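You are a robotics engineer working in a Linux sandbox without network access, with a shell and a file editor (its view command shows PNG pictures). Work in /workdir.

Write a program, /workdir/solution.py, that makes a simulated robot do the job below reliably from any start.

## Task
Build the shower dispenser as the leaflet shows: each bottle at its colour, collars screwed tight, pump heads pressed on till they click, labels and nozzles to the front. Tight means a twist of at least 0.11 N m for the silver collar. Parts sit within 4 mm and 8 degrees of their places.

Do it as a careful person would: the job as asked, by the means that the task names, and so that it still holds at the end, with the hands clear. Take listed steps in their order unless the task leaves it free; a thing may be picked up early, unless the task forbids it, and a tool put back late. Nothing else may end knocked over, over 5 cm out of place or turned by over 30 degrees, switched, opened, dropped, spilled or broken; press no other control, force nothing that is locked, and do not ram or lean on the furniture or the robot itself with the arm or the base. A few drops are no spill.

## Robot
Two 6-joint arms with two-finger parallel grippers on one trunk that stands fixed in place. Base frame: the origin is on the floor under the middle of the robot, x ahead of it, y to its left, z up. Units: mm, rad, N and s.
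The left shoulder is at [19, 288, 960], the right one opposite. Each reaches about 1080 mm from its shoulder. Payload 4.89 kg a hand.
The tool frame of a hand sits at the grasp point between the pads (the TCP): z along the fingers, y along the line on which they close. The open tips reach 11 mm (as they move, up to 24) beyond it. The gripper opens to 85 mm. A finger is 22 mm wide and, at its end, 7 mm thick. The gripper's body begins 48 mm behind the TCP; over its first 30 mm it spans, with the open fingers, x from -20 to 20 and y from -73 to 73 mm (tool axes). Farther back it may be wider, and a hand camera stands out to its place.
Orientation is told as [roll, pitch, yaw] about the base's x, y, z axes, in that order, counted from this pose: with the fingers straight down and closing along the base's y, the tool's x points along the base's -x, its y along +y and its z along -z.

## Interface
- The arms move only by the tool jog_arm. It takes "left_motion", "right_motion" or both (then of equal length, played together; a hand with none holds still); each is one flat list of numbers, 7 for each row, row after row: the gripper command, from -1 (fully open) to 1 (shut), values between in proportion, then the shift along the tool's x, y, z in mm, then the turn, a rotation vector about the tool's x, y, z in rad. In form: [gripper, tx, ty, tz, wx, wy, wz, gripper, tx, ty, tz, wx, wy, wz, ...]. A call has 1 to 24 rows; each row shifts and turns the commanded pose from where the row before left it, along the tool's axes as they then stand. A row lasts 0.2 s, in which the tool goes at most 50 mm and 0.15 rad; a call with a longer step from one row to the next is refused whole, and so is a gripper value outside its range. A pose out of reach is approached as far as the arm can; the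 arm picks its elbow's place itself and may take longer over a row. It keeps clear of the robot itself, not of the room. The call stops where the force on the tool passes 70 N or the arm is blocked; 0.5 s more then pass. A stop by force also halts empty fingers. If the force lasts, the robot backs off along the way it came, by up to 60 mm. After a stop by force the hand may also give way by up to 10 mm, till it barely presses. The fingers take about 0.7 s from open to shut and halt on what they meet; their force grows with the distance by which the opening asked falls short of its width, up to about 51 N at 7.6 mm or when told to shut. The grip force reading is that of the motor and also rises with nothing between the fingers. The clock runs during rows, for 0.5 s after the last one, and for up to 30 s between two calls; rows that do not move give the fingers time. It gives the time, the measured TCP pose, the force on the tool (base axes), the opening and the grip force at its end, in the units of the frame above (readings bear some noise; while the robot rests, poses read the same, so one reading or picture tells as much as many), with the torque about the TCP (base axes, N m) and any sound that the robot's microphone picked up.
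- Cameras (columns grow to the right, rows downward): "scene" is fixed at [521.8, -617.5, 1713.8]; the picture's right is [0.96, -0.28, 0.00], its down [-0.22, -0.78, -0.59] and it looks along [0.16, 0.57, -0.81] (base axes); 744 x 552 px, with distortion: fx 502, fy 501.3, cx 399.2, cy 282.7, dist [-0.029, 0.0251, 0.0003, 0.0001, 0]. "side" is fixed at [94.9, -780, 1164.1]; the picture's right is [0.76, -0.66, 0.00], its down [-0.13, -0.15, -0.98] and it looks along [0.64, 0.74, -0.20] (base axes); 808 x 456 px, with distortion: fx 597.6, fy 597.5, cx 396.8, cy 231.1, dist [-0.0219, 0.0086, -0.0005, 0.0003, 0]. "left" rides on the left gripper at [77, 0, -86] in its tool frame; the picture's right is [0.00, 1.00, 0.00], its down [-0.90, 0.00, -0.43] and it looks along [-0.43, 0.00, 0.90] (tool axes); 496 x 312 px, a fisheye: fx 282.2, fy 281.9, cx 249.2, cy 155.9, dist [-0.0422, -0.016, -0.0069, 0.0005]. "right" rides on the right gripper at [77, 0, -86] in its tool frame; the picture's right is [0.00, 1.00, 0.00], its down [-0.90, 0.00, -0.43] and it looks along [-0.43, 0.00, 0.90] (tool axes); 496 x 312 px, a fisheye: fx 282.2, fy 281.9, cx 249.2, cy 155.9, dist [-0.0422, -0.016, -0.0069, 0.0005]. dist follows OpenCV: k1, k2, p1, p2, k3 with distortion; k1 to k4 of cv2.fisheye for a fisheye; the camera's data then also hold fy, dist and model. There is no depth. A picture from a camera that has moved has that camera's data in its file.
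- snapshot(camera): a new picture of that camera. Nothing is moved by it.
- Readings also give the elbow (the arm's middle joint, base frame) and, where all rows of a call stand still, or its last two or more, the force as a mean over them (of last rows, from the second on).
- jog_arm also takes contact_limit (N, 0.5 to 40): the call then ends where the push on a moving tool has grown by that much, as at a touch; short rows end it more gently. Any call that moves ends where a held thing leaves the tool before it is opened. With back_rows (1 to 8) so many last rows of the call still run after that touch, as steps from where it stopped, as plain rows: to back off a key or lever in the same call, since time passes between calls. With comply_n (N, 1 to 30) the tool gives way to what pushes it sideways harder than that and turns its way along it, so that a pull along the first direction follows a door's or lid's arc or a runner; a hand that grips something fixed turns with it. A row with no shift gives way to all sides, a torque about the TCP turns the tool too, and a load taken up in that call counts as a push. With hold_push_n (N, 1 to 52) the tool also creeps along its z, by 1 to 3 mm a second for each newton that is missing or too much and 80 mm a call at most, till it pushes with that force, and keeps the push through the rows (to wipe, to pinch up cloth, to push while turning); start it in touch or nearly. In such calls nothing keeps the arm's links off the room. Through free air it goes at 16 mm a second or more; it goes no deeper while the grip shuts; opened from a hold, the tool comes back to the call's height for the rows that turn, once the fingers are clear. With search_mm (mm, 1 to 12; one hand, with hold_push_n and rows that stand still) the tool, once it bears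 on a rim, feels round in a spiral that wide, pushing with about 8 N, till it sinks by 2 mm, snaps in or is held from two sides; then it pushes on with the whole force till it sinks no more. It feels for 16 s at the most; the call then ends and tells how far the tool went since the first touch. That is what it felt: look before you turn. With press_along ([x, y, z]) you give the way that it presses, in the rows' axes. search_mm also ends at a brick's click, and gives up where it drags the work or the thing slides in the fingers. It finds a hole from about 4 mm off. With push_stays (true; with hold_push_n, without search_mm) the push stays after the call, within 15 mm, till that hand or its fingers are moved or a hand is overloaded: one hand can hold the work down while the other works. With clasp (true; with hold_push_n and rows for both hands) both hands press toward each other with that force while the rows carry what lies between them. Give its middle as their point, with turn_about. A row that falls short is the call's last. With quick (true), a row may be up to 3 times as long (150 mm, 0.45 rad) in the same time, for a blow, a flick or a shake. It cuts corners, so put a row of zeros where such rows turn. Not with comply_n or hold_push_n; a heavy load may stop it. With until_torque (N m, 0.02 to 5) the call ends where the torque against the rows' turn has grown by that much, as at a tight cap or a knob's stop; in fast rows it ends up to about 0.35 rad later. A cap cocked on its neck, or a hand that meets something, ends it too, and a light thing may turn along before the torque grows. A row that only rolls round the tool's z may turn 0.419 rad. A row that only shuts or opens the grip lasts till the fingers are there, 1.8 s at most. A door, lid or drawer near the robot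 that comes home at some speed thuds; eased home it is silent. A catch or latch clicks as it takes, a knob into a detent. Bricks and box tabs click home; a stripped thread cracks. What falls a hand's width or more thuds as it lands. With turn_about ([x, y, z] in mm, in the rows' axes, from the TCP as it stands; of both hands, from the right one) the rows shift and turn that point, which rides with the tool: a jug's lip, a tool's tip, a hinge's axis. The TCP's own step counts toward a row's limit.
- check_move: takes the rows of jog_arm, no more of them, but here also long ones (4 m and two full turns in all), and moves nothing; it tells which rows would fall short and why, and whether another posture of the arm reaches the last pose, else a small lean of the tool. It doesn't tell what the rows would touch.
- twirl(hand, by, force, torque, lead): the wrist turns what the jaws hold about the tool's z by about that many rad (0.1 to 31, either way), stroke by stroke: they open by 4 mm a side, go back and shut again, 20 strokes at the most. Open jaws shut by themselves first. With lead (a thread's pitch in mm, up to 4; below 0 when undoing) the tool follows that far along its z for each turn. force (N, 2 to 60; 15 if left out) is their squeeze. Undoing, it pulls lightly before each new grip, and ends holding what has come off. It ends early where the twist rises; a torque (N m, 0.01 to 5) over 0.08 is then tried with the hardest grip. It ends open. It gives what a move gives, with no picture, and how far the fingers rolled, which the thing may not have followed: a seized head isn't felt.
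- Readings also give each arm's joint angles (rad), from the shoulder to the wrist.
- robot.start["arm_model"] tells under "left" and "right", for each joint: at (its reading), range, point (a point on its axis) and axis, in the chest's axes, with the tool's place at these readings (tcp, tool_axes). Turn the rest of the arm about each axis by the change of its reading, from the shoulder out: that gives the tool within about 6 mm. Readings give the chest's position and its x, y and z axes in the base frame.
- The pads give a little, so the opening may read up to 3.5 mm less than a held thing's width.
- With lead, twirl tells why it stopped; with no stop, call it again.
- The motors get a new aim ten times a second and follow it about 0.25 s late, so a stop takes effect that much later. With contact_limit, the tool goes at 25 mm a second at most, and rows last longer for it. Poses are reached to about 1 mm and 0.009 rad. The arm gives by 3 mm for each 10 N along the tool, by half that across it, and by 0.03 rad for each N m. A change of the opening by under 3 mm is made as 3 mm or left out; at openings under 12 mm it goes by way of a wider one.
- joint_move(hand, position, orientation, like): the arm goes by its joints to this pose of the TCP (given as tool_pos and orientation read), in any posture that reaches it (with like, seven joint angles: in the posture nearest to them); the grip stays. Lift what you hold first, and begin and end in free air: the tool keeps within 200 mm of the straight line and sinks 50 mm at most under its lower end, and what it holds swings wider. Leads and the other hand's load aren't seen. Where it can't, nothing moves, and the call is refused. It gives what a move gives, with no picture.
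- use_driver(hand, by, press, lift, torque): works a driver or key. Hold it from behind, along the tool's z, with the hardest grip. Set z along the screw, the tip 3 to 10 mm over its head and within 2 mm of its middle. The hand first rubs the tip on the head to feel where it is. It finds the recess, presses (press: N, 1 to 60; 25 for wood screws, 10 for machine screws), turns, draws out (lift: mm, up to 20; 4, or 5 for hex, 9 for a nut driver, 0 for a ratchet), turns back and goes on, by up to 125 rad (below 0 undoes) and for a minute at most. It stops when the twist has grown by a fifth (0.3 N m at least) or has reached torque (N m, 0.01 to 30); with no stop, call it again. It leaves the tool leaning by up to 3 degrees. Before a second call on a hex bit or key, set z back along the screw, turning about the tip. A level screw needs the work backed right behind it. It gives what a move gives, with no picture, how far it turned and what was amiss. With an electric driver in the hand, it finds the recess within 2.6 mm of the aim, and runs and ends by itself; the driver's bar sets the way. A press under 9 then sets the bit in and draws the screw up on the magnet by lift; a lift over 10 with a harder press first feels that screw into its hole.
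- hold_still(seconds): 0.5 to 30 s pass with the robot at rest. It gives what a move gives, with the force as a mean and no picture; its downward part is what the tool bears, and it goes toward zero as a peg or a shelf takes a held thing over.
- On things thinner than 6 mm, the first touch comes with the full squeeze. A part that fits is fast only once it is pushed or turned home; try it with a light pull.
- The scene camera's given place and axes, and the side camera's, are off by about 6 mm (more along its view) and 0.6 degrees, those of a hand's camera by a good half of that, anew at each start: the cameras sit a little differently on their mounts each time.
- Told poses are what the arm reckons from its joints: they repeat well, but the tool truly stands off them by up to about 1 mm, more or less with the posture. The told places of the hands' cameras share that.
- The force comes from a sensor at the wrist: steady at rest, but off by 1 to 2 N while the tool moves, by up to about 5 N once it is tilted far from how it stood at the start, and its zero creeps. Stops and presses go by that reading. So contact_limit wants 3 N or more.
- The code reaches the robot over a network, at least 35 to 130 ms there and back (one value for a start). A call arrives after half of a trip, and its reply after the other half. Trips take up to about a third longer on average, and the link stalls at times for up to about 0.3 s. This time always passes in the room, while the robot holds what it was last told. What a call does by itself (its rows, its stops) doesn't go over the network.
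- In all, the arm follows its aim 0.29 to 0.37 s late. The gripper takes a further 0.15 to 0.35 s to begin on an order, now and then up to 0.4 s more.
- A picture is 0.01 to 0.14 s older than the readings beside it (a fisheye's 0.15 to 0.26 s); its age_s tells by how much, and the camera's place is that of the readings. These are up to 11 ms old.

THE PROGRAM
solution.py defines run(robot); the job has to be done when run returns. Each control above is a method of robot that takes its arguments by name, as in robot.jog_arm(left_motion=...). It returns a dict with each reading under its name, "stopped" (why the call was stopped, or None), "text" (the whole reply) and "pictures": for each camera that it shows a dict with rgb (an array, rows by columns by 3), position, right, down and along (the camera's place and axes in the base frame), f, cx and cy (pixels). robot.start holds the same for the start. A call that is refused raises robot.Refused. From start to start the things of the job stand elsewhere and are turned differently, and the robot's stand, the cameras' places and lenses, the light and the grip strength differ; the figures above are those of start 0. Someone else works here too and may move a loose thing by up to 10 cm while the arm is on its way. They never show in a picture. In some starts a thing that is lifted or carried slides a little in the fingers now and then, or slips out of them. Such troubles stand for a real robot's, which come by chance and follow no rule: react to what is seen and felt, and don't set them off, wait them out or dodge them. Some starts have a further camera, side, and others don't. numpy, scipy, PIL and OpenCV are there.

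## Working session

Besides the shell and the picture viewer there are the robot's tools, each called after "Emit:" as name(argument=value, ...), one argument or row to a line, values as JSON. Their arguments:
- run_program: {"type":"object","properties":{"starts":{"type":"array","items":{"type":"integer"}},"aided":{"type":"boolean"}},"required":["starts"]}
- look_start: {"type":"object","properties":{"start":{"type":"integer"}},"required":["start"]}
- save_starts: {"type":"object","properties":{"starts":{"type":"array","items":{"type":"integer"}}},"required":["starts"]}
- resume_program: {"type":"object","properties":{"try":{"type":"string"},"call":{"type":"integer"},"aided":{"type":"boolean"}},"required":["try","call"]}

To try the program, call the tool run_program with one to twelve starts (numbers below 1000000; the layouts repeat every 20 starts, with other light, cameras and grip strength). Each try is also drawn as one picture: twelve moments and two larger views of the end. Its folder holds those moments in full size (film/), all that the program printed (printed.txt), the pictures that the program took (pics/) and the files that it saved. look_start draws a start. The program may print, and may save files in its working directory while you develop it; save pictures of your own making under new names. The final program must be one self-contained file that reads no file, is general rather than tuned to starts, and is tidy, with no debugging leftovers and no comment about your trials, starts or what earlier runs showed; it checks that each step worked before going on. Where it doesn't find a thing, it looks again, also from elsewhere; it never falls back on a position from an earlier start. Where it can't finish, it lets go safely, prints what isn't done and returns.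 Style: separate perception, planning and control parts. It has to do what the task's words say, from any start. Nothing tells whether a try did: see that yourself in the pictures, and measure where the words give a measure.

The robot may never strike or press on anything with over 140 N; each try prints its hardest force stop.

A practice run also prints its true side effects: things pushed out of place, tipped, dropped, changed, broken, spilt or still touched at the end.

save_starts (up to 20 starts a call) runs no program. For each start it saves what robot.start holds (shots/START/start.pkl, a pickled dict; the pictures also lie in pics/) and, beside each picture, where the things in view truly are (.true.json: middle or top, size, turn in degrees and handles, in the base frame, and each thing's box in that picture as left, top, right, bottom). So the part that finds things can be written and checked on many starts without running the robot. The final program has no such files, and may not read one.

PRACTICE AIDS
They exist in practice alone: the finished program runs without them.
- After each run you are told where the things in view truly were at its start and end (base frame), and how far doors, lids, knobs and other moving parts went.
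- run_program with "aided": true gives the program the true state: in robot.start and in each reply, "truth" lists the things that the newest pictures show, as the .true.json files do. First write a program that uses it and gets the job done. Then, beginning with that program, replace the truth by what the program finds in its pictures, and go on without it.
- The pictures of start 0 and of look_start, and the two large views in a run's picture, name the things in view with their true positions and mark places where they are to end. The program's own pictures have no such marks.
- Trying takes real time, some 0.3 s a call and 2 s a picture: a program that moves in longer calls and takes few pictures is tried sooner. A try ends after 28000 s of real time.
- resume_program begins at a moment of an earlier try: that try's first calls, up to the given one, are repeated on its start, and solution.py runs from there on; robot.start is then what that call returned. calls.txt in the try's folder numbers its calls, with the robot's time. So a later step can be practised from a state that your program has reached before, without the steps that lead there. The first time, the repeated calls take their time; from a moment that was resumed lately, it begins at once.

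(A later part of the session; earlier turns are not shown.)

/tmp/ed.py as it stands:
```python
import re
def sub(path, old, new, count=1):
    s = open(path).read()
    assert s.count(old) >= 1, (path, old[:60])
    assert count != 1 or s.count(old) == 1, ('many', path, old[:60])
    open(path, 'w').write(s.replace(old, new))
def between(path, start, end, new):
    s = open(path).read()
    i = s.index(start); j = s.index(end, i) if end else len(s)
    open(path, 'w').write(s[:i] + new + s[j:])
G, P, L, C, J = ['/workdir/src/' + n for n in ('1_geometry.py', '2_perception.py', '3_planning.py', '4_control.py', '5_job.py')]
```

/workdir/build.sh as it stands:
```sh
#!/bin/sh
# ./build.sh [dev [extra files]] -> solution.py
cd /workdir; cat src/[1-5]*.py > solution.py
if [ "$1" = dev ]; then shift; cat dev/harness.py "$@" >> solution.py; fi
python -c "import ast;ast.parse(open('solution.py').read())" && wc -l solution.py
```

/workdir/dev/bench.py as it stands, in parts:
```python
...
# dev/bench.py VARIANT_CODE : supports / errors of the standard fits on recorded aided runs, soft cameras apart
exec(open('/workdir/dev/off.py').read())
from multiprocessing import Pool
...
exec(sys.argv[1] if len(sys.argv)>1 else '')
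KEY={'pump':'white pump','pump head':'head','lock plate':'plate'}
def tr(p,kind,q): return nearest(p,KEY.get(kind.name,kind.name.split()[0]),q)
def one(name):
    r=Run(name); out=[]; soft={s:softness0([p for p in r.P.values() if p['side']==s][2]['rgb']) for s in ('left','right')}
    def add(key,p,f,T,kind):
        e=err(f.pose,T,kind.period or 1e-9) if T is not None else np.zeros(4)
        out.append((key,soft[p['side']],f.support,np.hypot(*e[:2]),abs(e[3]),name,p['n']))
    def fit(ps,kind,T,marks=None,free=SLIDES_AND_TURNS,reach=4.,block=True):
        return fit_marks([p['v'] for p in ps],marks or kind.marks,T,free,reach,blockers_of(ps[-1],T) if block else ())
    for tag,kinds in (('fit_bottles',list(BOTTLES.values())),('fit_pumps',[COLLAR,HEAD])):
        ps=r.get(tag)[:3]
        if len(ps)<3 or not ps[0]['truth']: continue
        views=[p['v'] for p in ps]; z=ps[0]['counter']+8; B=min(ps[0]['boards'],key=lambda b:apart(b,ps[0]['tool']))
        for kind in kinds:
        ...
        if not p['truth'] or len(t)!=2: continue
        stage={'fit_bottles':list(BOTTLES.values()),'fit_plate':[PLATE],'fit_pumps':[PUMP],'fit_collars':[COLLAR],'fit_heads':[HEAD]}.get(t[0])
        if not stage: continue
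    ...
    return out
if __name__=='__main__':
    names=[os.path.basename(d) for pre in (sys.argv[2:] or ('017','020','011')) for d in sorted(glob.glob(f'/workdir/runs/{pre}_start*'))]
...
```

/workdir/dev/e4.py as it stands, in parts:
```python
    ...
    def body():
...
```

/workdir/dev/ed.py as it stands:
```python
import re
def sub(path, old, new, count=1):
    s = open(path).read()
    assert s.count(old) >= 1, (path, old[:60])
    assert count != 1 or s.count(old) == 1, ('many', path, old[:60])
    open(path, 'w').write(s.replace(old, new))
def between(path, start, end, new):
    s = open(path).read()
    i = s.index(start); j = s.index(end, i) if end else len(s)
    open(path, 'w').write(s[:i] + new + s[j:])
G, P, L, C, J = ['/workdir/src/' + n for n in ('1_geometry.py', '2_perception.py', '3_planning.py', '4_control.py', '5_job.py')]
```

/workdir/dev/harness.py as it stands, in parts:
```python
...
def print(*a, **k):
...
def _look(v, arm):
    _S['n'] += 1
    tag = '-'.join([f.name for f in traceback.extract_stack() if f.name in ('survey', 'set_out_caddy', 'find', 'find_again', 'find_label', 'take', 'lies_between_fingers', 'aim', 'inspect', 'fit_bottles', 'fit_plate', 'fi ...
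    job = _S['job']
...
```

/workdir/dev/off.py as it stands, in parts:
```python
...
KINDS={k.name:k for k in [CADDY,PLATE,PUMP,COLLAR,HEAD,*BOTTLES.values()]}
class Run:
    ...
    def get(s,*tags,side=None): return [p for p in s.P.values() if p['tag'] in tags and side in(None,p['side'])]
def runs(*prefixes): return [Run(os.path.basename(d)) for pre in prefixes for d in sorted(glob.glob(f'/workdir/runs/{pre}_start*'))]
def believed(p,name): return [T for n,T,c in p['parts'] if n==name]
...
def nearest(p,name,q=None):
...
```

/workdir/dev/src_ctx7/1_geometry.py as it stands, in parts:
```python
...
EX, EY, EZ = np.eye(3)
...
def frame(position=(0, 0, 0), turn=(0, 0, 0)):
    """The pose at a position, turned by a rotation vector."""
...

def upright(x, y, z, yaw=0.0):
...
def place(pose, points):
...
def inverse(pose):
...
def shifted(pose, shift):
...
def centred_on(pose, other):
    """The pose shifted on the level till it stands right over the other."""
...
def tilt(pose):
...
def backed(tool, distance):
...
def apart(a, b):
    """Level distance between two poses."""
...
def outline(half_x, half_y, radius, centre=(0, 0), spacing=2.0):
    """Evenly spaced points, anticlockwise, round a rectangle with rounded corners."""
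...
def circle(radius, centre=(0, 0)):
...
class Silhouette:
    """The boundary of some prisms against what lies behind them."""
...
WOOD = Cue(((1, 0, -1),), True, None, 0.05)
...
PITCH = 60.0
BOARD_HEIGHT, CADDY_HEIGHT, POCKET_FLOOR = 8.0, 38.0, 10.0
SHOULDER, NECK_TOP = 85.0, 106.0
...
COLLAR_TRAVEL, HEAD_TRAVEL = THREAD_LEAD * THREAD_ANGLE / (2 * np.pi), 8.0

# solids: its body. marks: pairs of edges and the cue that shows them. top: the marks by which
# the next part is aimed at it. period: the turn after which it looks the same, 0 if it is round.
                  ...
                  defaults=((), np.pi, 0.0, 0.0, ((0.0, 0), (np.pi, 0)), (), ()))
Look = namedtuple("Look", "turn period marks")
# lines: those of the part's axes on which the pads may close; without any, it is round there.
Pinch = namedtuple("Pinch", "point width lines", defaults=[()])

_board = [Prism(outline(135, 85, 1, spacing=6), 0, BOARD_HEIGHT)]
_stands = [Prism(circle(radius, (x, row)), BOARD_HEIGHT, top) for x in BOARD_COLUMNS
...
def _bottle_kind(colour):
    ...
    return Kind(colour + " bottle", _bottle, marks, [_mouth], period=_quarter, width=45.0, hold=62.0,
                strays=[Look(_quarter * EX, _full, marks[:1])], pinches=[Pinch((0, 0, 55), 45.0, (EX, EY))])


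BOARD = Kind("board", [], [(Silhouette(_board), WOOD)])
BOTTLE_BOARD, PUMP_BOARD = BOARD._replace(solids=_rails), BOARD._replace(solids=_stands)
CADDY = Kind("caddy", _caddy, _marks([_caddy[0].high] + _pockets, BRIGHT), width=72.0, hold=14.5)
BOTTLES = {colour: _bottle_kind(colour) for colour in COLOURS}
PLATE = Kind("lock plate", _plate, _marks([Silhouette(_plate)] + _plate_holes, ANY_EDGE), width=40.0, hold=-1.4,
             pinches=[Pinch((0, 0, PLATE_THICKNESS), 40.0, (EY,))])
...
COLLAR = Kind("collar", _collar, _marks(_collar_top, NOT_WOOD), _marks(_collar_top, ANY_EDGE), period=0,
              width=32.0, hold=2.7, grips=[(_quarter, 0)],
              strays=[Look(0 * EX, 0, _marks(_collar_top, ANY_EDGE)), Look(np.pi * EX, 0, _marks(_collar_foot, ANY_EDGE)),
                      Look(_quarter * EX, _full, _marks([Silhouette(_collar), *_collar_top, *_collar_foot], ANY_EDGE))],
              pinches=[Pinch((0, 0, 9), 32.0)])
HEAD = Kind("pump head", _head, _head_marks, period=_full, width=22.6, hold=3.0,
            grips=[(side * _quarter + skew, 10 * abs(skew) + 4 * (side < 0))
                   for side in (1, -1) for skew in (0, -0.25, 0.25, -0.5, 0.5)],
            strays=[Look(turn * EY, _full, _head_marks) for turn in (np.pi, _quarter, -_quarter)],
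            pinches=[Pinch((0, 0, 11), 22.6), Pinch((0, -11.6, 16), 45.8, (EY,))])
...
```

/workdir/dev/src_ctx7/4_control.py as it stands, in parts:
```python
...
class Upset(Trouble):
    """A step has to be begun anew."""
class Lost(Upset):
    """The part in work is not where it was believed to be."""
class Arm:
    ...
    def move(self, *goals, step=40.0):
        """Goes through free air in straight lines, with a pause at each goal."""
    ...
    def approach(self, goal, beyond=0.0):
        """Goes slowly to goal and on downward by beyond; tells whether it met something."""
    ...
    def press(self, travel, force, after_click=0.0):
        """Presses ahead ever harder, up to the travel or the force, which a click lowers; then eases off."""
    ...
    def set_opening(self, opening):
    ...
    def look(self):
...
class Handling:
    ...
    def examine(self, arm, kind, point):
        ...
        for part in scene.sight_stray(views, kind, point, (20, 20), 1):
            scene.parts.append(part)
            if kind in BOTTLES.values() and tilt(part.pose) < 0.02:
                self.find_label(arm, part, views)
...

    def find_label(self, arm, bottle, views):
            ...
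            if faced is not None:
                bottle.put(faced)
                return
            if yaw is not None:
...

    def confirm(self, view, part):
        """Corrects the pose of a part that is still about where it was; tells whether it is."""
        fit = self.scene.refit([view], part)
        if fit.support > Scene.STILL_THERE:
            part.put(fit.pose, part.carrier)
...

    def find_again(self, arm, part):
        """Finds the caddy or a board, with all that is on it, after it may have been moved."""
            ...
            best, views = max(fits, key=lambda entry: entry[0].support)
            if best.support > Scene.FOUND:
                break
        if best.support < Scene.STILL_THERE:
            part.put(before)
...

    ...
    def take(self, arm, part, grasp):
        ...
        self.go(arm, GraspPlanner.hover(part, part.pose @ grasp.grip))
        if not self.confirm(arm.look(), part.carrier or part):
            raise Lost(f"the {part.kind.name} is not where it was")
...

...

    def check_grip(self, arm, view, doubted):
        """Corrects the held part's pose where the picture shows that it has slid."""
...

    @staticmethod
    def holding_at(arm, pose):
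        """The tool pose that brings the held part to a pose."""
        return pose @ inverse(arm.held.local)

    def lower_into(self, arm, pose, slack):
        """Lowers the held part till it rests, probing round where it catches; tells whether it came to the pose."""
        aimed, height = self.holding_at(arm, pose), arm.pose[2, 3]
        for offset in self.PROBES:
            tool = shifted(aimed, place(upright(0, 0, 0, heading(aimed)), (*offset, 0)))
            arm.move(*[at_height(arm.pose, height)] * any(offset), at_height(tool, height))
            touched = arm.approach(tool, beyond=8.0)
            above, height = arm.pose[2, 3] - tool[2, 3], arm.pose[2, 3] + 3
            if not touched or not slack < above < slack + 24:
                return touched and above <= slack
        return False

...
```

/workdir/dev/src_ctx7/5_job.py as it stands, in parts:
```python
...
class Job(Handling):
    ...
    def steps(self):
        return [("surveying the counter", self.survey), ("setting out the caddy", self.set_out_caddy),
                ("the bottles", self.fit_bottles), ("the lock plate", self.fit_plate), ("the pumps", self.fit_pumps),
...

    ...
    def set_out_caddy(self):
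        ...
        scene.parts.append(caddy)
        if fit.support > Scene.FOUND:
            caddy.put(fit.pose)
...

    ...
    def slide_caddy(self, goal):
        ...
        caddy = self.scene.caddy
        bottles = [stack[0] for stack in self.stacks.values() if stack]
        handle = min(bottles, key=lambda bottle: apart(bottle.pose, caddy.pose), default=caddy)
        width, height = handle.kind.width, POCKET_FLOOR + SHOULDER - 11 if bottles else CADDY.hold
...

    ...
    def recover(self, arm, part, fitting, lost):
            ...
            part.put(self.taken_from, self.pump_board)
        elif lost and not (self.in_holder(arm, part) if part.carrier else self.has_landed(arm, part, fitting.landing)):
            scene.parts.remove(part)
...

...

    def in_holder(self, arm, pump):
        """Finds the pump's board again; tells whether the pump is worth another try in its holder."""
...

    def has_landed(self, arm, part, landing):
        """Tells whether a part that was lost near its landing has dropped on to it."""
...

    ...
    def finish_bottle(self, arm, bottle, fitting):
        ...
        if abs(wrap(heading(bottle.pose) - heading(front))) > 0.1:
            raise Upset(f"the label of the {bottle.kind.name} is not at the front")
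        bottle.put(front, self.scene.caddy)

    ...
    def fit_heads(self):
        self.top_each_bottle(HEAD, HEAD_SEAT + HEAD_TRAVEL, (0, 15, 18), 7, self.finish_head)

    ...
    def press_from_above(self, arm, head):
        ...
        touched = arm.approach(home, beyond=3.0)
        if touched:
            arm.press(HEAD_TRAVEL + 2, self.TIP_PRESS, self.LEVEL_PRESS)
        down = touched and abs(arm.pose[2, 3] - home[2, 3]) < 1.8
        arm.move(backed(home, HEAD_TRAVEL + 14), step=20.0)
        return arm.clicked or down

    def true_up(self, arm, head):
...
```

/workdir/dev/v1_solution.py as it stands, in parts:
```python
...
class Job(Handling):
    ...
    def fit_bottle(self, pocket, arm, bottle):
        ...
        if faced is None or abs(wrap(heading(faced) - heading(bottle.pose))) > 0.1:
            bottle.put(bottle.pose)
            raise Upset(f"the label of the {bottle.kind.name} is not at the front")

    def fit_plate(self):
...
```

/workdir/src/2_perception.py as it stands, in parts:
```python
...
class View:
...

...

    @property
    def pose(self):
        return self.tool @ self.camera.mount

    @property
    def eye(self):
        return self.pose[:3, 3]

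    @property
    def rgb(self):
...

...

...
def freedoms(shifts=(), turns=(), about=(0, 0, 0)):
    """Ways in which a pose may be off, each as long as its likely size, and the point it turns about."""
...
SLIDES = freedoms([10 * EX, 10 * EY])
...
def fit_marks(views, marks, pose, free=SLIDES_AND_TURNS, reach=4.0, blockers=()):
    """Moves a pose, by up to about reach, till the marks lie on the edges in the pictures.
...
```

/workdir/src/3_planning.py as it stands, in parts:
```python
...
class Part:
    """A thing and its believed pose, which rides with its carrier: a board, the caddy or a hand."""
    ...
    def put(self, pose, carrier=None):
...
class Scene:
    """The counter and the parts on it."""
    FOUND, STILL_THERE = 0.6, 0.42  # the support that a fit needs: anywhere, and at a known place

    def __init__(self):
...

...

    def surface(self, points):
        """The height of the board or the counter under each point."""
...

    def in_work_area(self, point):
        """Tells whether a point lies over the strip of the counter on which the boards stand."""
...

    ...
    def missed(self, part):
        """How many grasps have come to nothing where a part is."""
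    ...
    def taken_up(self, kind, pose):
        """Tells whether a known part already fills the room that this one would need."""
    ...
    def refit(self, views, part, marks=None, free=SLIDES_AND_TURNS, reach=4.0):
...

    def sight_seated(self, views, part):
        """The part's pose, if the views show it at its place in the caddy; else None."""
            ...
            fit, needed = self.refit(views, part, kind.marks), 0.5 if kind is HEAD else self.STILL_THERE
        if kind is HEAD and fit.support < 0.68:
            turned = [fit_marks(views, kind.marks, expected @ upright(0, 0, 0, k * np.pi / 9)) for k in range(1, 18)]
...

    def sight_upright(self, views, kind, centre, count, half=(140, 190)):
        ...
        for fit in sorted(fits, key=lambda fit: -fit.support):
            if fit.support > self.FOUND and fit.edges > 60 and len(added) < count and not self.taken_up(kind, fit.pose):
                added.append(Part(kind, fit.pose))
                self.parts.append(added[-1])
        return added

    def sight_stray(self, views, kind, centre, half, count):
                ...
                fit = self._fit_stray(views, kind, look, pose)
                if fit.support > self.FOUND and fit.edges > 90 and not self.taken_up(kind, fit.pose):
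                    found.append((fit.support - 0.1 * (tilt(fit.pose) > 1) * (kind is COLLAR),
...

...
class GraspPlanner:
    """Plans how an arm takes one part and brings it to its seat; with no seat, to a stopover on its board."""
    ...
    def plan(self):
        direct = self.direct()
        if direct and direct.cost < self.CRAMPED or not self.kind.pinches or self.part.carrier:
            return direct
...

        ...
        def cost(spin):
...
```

```bash
cd /workdir && python - <<'E'
import sys; sys.path.insert(0,'dev')
from ed import *
between(G,"# solids: its body.","Look = namedtuple",'''# The support that a fit needs to count as the thing: anywhere, and where it is believed to be.
Proof = namedtuple("Proof", "anywhere in_place", defaults=(0.6, 0.42))
# solids: its body. marks: pairs of edges and the cue that shows them. top: the marks by which
# the next part is aimed at it. period: the turn after which it looks the same, 0 if it is round.
# width: between the pads. hold: how high above its foot the finger tips take it. grips: the
# tool's headings against its own, each with a cost. strays: how it may lie away from its place.
# pinches: how it may be taken when it has fallen.
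Kind = namedtuple("Kind", "name solids marks top period width hold grips strays pinches proof",
                  defaults=((), np.pi, 0.0, 0.0, ((0.0, 0), (np.pi, 0)), (), (), Proof()))
''')
sub(G,"pinches=[Pinch((0, 0, 55), 45.0, (EX, EY))])","pinches=[Pinch((0, 0, 55), 45.0, (EX, EY))],\n                proof=Proof(anywhere=0.52))")
sub(G,'BOARD = Kind("board", [], [(Silhouette(_board), WOOD)])','BOARD = Kind("board", [], [(Silhouette(_board), WOOD)], proof=Proof(0.62, 0.57))')
sub(G,"width=72.0, hold=14.5)","width=72.0, hold=14.5,\n             proof=Proof(0.75, 0.52))")

sub(L,'''    FOUND, STILL_THERE = 0.6, 0.42  # the support that a fit needs: anywhere, and at a known place
''','')
sub(L,'''    @property
    def middle(self):
        return middle(self.kind, self.pose)
''','''    @property
    def middle(self):
        return middle(self.kind, self.pose)

    @property
    def sign(self):
        """What tells where it is: itself or, for a pump in its holder, the board."""
        return self if self.marks else self.carrier
''')
between(L,"    def surface(self, points):","    def in_work_area",'''    @staticmethod
    def over(board, points):
        return np.all(np.abs(place(inverse(board.pose), points)[..., :2]) < BOARD_HALF, axis=-1)

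    def surface(self, points):
        """The height of the board or the counter under each point."""
        return self.counter + BOARD_HEIGHT * np.any([self.over(board, points) for board in self.boards], axis=0)

    def add(self, part):
        """Adds a loose part; it rides with the board that it lies on."""
        part.put(part.pose, next((board for board in self.boards if self.over(board, part.middle)), None))
        self.parts.append(part)
        return part

''')
sub(G,"BOARD_HEIGHT, CADDY_HEIGHT, POCKET_FLOOR = 8.0, 38.0, 10.0","BOARD_HALF, BOARD_HEIGHT = (135.0, 85.0), 8.0\nCADDY_HEIGHT, POCKET_FLOOR = 38.0, 10.0")
sub(G,"outline(135, 85, 1, spacing=6)","outline(*BOARD_HALF, 1, spacing=6)")
between(L,"    def sight_seated(","        if kind is HEAD and fit.support < 0.68",'''    def track(self, view, part):
        """The best fit of a part within about a finger's width of where it is believed to be."""
        best = self.refit([view], part)
        if best.support < 0.78 or apart(best.pose, part.pose) > 2:
            blockers = self.blockers(part.pose, part)
            starts = [best.pose] + [shifted(part.pose, (*offset, 0)) for offset in circle(7)[::5]]
            fits = [fit_marks([view], part.marks, start, blockers=blockers) for start in starts]
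            found = max(fits, key=lambda fit: fit.support)
            if found.support > max(best.support + 0.03, part.kind.proof.anywhere):
                best = fit_marks([view], part.marks, found.pose, blockers=blockers)
        return best

    def sight_seated(self, views, part):
        """The part's pose, if the views show it at its place in the caddy; else None."""
        kind, expected = part.kind, part.pose
        needed = {PLATE.name: 0.64, COLLAR.name: 0.6, HEAD.name: 0.5}.get(kind.name, kind.proof.in_place)
        if kind is PLATE:
            fit = self.refit(views, part, kind.marks, freedoms([3 * EX, 3 * EY, 3 * EZ], [0.05 * EX, 0.05 * EZ]))
        else:
            fit = self.refit(views, part, kind.top, SLIDES) if kind.period == 0 else self.refit(views, part, kind.marks)
''')
sub(L,'''            if fit.support > self.FOUND and fit.edges > 60 and len(added) < count and not self.taken_up(kind, fit.pose):
                added.append(Part(kind, fit.pose))
                self.parts.append(added[-1])
''','''            proven = fit.support > kind.proof.anywhere and fit.edges > 60
            if proven and len(added) < count and not self.taken_up(kind, fit.pose):
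                added.append(self.add(Part(kind, fit.pose)))
''')
sub(L,"if fit.support > self.FOUND and fit.edges > 90","if fit.support > kind.proof.anywhere and fit.edges > 90")
sub(L,"or not self.kind.pinches or self.part.carrier:","or not self.kind.pinches or not self.part.marks:")

sub(C,'''            scene.parts.append(part)
            if kind in''','''            scene.add(part)
            if kind in''')
sub(C,"                bottle.put(faced)\n","                bottle.put(faced, bottle.carrier)\n")
between(C,"        fit = self.scene.refit([view], part)\n","    def find_again",'''        fit = self.scene.track(view, part)
        if fit.support > part.kind.proof.in_place:
            part.put(fit.pose, part.carrier)
        return fit.support > part.kind.proof.in_place

''')
sub(C,"if best.support > Scene.FOUND:","if best.support > part.kind.proof.anywhere:")
sub(C,"if best.support < Scene.STILL_THERE:","if best.support < part.kind.proof.in_place:")
between(C,"        if not self.confirm(arm.look(), part.carrier or part):","    def check_grip",'''        if not self.confirm(arm.look(), part.sign):
            raise Lost(f"the {part.kind.name} is not where it was")
        hover = GraspPlanner.hover(part, part.pose @ grasp.grip)
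        arm.move(backed(hover, -15))
        if self.close_in(arm, part, grasp):
            arm.set_opening(0)
            if -4.5 < arm.opening - grasp.width < 2:
                slip = (inverse(arm.pose) @ part.pose @ grasp.grip)[:3, 3] * (1, 0, 1)
                part.local, part.carrier = frame(slip) @ grasp.held, arm
                arm.held, arm.held_width = part, arm.opening
                return
            arm.set_opening(grasp.opening)
        self.scene.misses.append(part.pose @ grasp.grip)
        arm.move(hover)
        raise Lost(f"the {part.kind.name} could not be taken")

    def close_in(self, arm, part, grasp):
        """Brings the open fingers round a part and centres them on it; tells whether it lies between them."""
        sign = part.sign
        for _ in range(2):
            tool = part.pose @ grasp.grip
            if arm.approach(tool) and arm.pose[2, 3] > tool[2, 3] + 2:
                return False
            fit = self.scene.track(arm.look(), sign)
            off = apart(fit.pose, sign.pose)
            if fit.edges < 30 or off < 1.6 or fit.support < sign.kind.proof.anywhere:
                return fit.edges < 30 or off < 4.5 and fit.support > sign.kind.proof.in_place - 0.12
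            sign.put(fit.pose, sign.carrier)
        return off < 4.5

''')
sub(J,"if fit.support > Scene.FOUND:","if fit.support > CADDY.proof.anywhere:")
sub(J,'''        bottles = [stack[0] for stack in self.stacks.values() if stack]
''','''        bottles = [stack[0] for stack in self.stacks.values() if stack and stack[-1].kind is not HEAD]
''')
sub(J,"elif lost and not (self.in_holder(arm, part) if part.carrier else self.has_landed(arm, part, fitting.landing)):","elif lost and not (self.on_board(arm, part) if part.carrier else self.has_landed(arm, part, fitting.landing)):")
between(J,"    def in_holder(","    def has_landed",'''    def on_board(self, arm, part):
        """Finds a part's board again; tells whether the part is worth another try at its place there."""
        before = part.pose
        self.find_again(arm, part.carrier)
        return apart(before, part.pose) > 5 or not part.marks and self.scene.missed(part) < 2

''')
sub(J,"(0, 15, 18), 7, self.finish_head)","(0, 15, 18), 1.6, self.finish_head)")
E
grep -n "FOUND\|STILL_THERE\|\.carrier" src/*.py | cut -c1-190; sed -i "s/'lies_between_fingers'/'close_in'/" dev/harness.py
```

```text
src/3_planning.py:11:        self.kind, self.local, self.carrier, self.marks = kind, local, carrier, marks or kind.marks
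src/3_planning.py:15:        return self.carrier.pose @ self.local if self.carrier else self.local
src/3_planning.py:18:        self.local, self.carrier = inverse(carrier.pose) @ pose if carrier else pose, carrier
src/3_planning.py:27:        return self if self.marks else self.carrier
src/3_planning.py:40:        return [part for part in self.parts if part.kind is kind and (part.carrier is None or part.carrier in self.boards)]
src/3_planning.py:45:                if part is not but and part.kind.solids and (part.carrier is None or isinstance(part.carrier, Part))]
src/4_control.py:190:                bottle.put(faced, bottle.carrier)
src/4_control.py:199:            part.put(fit.pose, part.carrier)
src/4_control.py:224:        part.put(grasp.pose, part.carrier)
src/4_control.py:235:                part.local, part.carrier = frame(slip) @ grasp.held, arm
src/4_control.py:254:            sign.put(fit.pose, sign.carrier)
src/5_job.py:218:                if part.carrier is self.scene.caddy or self.bring(arm, part, fitting):
src/5_job.py:291:        part.local, part.carrier, part.marks = seat, self.scene.caddy, part.kind.marks
src/5_job.py:325:        elif lost and not (self.on_board(arm, part) if part.carrier else self.has_landed(arm, part, fitting.landing)):
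src/5_job.py:337:        self.find_again(arm, part.carrier)
```

```bash
cd /workdir && python - <<'E'
import sys; sys.path.insert(0,'dev')
from ed import *
sub(J,'''> 0.1:
            raise Upset(f"the label''','''> 0.1:
            bottle.put(bottle.pose)
            raise Upset(f"the label''')
sub(C,"if best.support < part.kind.proof.in_place:","if best.support < part.kind.proof.in_place - 0.1:")
E
cat > dev/track.py <<'E'
exec(open('/workdir/dev/off.py').read())
from multiprocessing import Pool
cv2.setNumThreads(1)
KEY={'pump head':'head','lock plate':'plate'}
def scene_of(p):
    sc=Scene(); sc.counter=p['counter']; B=p['boards']; sc.boards=[Part(BOTTLE_BOARD,B[0]),Part(PUMP_BOARD,B[1])]
    sc.parts=[Part(KINDS[n],T) for n,T,c in p['parts'] if c!='Arm']; return sc
def one(name):
    r=Run(name); out=[]; rng=np.random.default_rng(0)
    for p in r.P.values():
        t=p['tag'].split('-')
        if not p['truth'] or len(t)<2 or t[1] not in('take','aim') or t[-1] in('find_again',) or t[0]=='set_out_caddy': continue
        sc=scene_of(p); kinds={'fit_bottles':list(BOTTLES.values()),'fit_plate':[PLATE],'fit_pumps':[PUMP_BOARD],'fit_collars':[COLLAR],'fit_heads':[HEAD]}[t[0]] if t[1]=='take' else [CADDY]
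        part=min([q for q in sc.parts+sc.boards if any(q.kind is k for k in kinds)],key=lambda q:apart(q.pose,p['tool']))
        U=nearest(p,'pump board' if part.kind is PUMP_BOARD else KEY.get(part.kind.name,part.kind.name.split()[0]),part.pose[:3,3])
        if U is None or apart(U,part.pose)>3 or tilt(part.pose)>.05: continue
        if part.kind is PUMP_BOARD: U=centred_on(U,part.pose)
        T0=part.pose
        for d in (0,6,10,16):
            a=rng.uniform(0,7); part.put(shifted(T0,(d*np.cos(a),d*np.sin(a),0))@upright(0,0,0,rng.normal()*.004*d*(0.3 if part.kind in(CADDY,PUMP_BOARD) else 1)))
            old=sc.refit([p['v']],part); new=sc.track(p['v'],part)
            out.append((part.kind.name.split()[-1]+' '+t[-1][:5],d,*[(f.support>th,apart(f.pose,U)) for f,th in ((old,.42),(new,part.kind.proof.in_place))]))
    return out
if __name__=='__main__':
    names=[os.path.basename(d) for pre in sys.argv[1:] for d in sorted(glob.glob(f'/workdir/runs/{pre}_start*'))]
    with Pool(2) as pool: rows=sum(pool.map(one,names),[])
    print('per stale distance: old ok/WRONG/lost -> new')
    for key in sorted({r[0] for r in rows}):
        s=f'{key:13s}'
        for d in (0,6,10,16):
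            R=[r for r in rows if r[0]==key and r[1]==d]
            c=lambda i:f"{sum(r[i][0] and r[i][1]<3 for r in R)}/{sum(r[i][0] and r[i][1]>=3 for r in R)}/{sum(not r[i][0] for r in R)}"
            s+=f' | {d}: {c(2):8s}> {c(3):8s}'
        print(s)
E
time python dev/track.py 017
```

```text
per stale distance: old ok/WRONG/lost -> new
board lies_   | 0: 36/0/0  > 36/0/0   | 6: 34/2/0  > 36/0/0   | 10: 1/33/2  > 36/0/0   | 16: 0/16/20 > 11/4/21 
board take    | 0: 36/0/0  > 36/0/0   | 6: 31/5/0  > 36/0/0   | 10: 1/30/5  > 36/0/0   | 16: 0/23/13 > 1/12/23 
bottle lies_  | 0: 37/0/0  > 37/0/0   | 6: 11/2/24 > 37/0/0   | 10: 0/0/37  > 37/0/0   | 16: 0/0/37  > 4/0/33  
bottle take   | 0: 37/0/0  > 37/0/0   | 6: 21/4/12 > 37/0/0   | 10: 6/0/31  > 36/0/1   | 16: 0/0/37  > 9/0/28  
caddy aim     | 0: 158/0/0 > 158/0/0  | 6: 76/40/42> 155/3/0  | 10: 6/32/120> 156/0/2  | 16: 0/62/96 > 16/62/80
collar lies_  | 0: 36/0/0  > 36/0/0   | 6: 15/0/21 > 36/0/0   | 10: 0/0/36  > 36/0/0   | 16: 0/0/36  > 0/0/36  
collar take   | 0: 36/0/0  > 36/0/0   | 6: 32/0/4  > 36/0/0   | 10: 0/0/36  > 36/0/0   | 16: 0/0/36  > 0/0/36  
head lies_    | 0: 37/0/0  > 37/0/0   | 6: 12/1/24 > 37/0/0   | 10: 0/0/37  > 34/0/3   | 16: 0/0/37  > 0/0/37  
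head take     | 0: 37/0/0  > 37/0/0   | 6: 22/0/15 > 37/0/0   | 10: 0/0/37  > 37/0/0   | 16: 0/0/37  > 2/0/35  
plate lies_   | 0: 12/0/0  > 12/0/0   | 6: 0/1/11  > 12/0/0   | 10: 0/0/12  > 10/0/2   | 16: 0/9/3   > 0/10/2  
plate take    | 0: 12/0/0  > 12/0/0   | 6: 0/1/11  > 12/0/0   | 10: 0/1/11  > 12/0/0   | 16: 0/0/12  > 0/0/12  
real	2m48.170s
user	4m39.700s
sys	0m1.906s
```

```bash
cd /workdir && python - <<'E'
import sys; sys.path.insert(0,'dev')
from ed import *
between(L,"    def track(","            found = max(fits",'''    def track(self, view, part):
        """The best fit of a part at or near the place where it is believed to be."""
        best, pose = self.refit([view], part), part.pose
        if best.support < 0.8 or apart(best.pose, pose) > 2:
            blockers = self.blockers(pose, part)
            nudges = [(*offset, 0) for offset in circle(7)[::5]]
            if part.kind.period == np.pi:  # a long thing fits half well when it is off along its length
                nudges += [pose[:3, 0] * distance for distance in (-38, -27, -16, 16, 27, 38)]
            starts = [best.pose] + [shifted(pose, nudge) for nudge in nudges]
            fits = [fit_marks([view], part.marks, start, blockers=blockers) for start in starts]
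''')
E
sed -i 's/(0,6,10,16)/(0,10,18,35)/g' dev/track.py; time python dev/track.py 017
```

```text
per stale distance: old ok/WRONG/lost -> new
board lies_   | 0: 36/0/0  > 36/0/0   | 10: 12/13/11> 36/0/0   | 18: 0/23/13 > 0/2/34   | 35: 0/9/27  > 0/2/34  
board take    | 0: 36/0/0  > 36/0/0   | 10: 0/36/0  > 36/0/0   | 18: 0/27/9  > 11/9/16  | 35: 0/21/15 > 2/1/33  
bottle lies_  | 0: 37/0/0  > 37/0/0   | 10: 1/0/36  > 32/0/5   | 18: 0/0/37  > 0/0/37   | 35: 0/0/37  > 0/0/37  
bottle take   | 0: 37/0/0  > 37/0/0   | 10: 1/0/36  > 37/0/0   | 18: 0/0/37  > 4/0/33   | 35: 0/0/37  > 0/0/37  
caddy aim     | 0: 158/0/0 > 158/0/0  | 10: 5/62/91 > 142/4/12 | 18: 0/31/127> 14/2/142 | 35: 0/30/128> 19/7/132
collar lies_  | 0: 36/0/0  > 36/0/0   | 10: 0/0/36  > 36/0/0   | 18: 0/0/36  > 0/0/36   | 35: 0/0/36  > 0/0/36  
collar take   | 0: 36/0/0  > 36/0/0   | 10: 0/0/36  > 36/0/0   | 18: 0/0/36  > 0/0/36   | 35: 0/0/36  > 0/0/36  
head lies_    | 0: 37/0/0  > 37/0/0   | 10: 0/0/37  > 36/0/1   | 18: 0/0/37  > 0/0/37   | 35: 0/3/34  > 0/3/34  
head take     | 0: 37/0/0  > 37/0/0   | 10: 0/0/37  > 37/0/0   | 18: 0/0/37  > 0/0/37   | 35: 0/0/37  > 0/0/37  
plate lies_   | 0: 12/0/0  > 12/0/0   | 10: 0/0/12  > 12/0/0   | 18: 0/0/12  > 0/0/12   | 35: 0/5/7   > 6/1/5   
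plate take    | 0: 12/0/0  > 12/0/0   | 10: 0/2/10  > 12/0/0   | 18: 0/0/12  > 0/0/12   | 35: 0/0/12  > 0/0/12  
real	3m50.754s
user	6m8.094s
sys	0m1.530s
```

```bash
cd /workdir && python - <<'E'
import sys; sys.path.insert(0,'dev')
from ed import *
sub(J,'''        if touched:
            arm.press(HEAD_TRAVEL + 2, self.TIP_PRESS, self.LEVEL_PRESS)
        down = touched and abs(arm.pose[2, 3] - home[2, 3]) < 1.8
        arm.move(backed(home, HEAD_TRAVEL + 14), step=20.0)
        return arm.clicked or down
''','''        if touched and arm.pose[2, 3] < home[2, 3] + HEAD_TRAVEL + 2:
            arm.press(HEAD_TRAVEL + 2, self.TIP_PRESS, self.LEVEL_PRESS)
        above = arm.pose[2, 3] - home[2, 3]
        arm.move(backed(home, HEAD_TRAVEL + 14), step=20.0)
        if above > HEAD_TRAVEL + 2 and not arm.clicked:
            head.put(shifted(head.pose, above * EZ))
            raise Upset("the pump head sits on the edge of the stem")
        return arm.clicked or touched and abs(above) < 1.8
''')
E
sed -i "s/^_CHANCE = .*/_CHANCE = {'bottle': .2, 'plate': .35, 'pump': .1, 'collar': .1, 'head': .4}/; s/^_SEED = .*/_SEED = 5/" dev/droplab.py
./build.sh dev dev/droplab.py; python dev/plan.py head | head -3
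```

```text
2173 solution.py
46 41 p head [546.  -3. 848.] t178 ax-4 [c88 w23 26/46>-68/46 2s t90] [c48 w23 112/54>45/36 1s t0] [c25 w23 176/0>14/0 0s seat]
46 56 p head [546.  -3. 848.] t178 ax-16 [c88 w23 -136/54>-135/36 1s t90] [c38 w23 45/36>-135/54 1s t0] [c13 w23 -152/0>28/0 0s seat]
46 71 p head [ 593. -222.  855.] t0 ax0 [c1 w23 61/0>-1/0 0s seat]Traceback (most recent call last):
  File "/workdir/dev/plan.py", line 32, in <module>
    print(r.name[-2:],n,name[-6:],part.middle.round(),f't{np.degrees(tilt(part.pose)):.0f} ax{np.degrees(np.arctan2(part.pose[1,2],part.pose[0,2])):.0f}',chain(sc,reach,part,sc.caddy.pose@upright(0,0,10+LAND.get(name,0))),flush=True)
    ~~~~~^^^^^^^^^^^^^^^^^^^^^^^^^^^^^^^^^^^^^^^^^^^^^^^^^^^^^^^^^^^^^^^^^^^^^^^^^^^^^^^^^^^^^^^^^^^^^^^^^^^^^^^^^^^^^^^^^^^^^^^^^^^^^^^^^^^^^^^^^^^^^^^^^^^^^^^^^^^^^^^^^^^^^^^^^^^^^^^^^^^^^^^^^^^^^^^^^^^^^^^^^^^^^^^^^^^^^^^^^^^^^^^^
BrokenPipeError: [Errno 32] Broken pipe
Exception ignored on flushing sys.stdout:
BrokenPipeError: [Errno 32] Broken pipe
```

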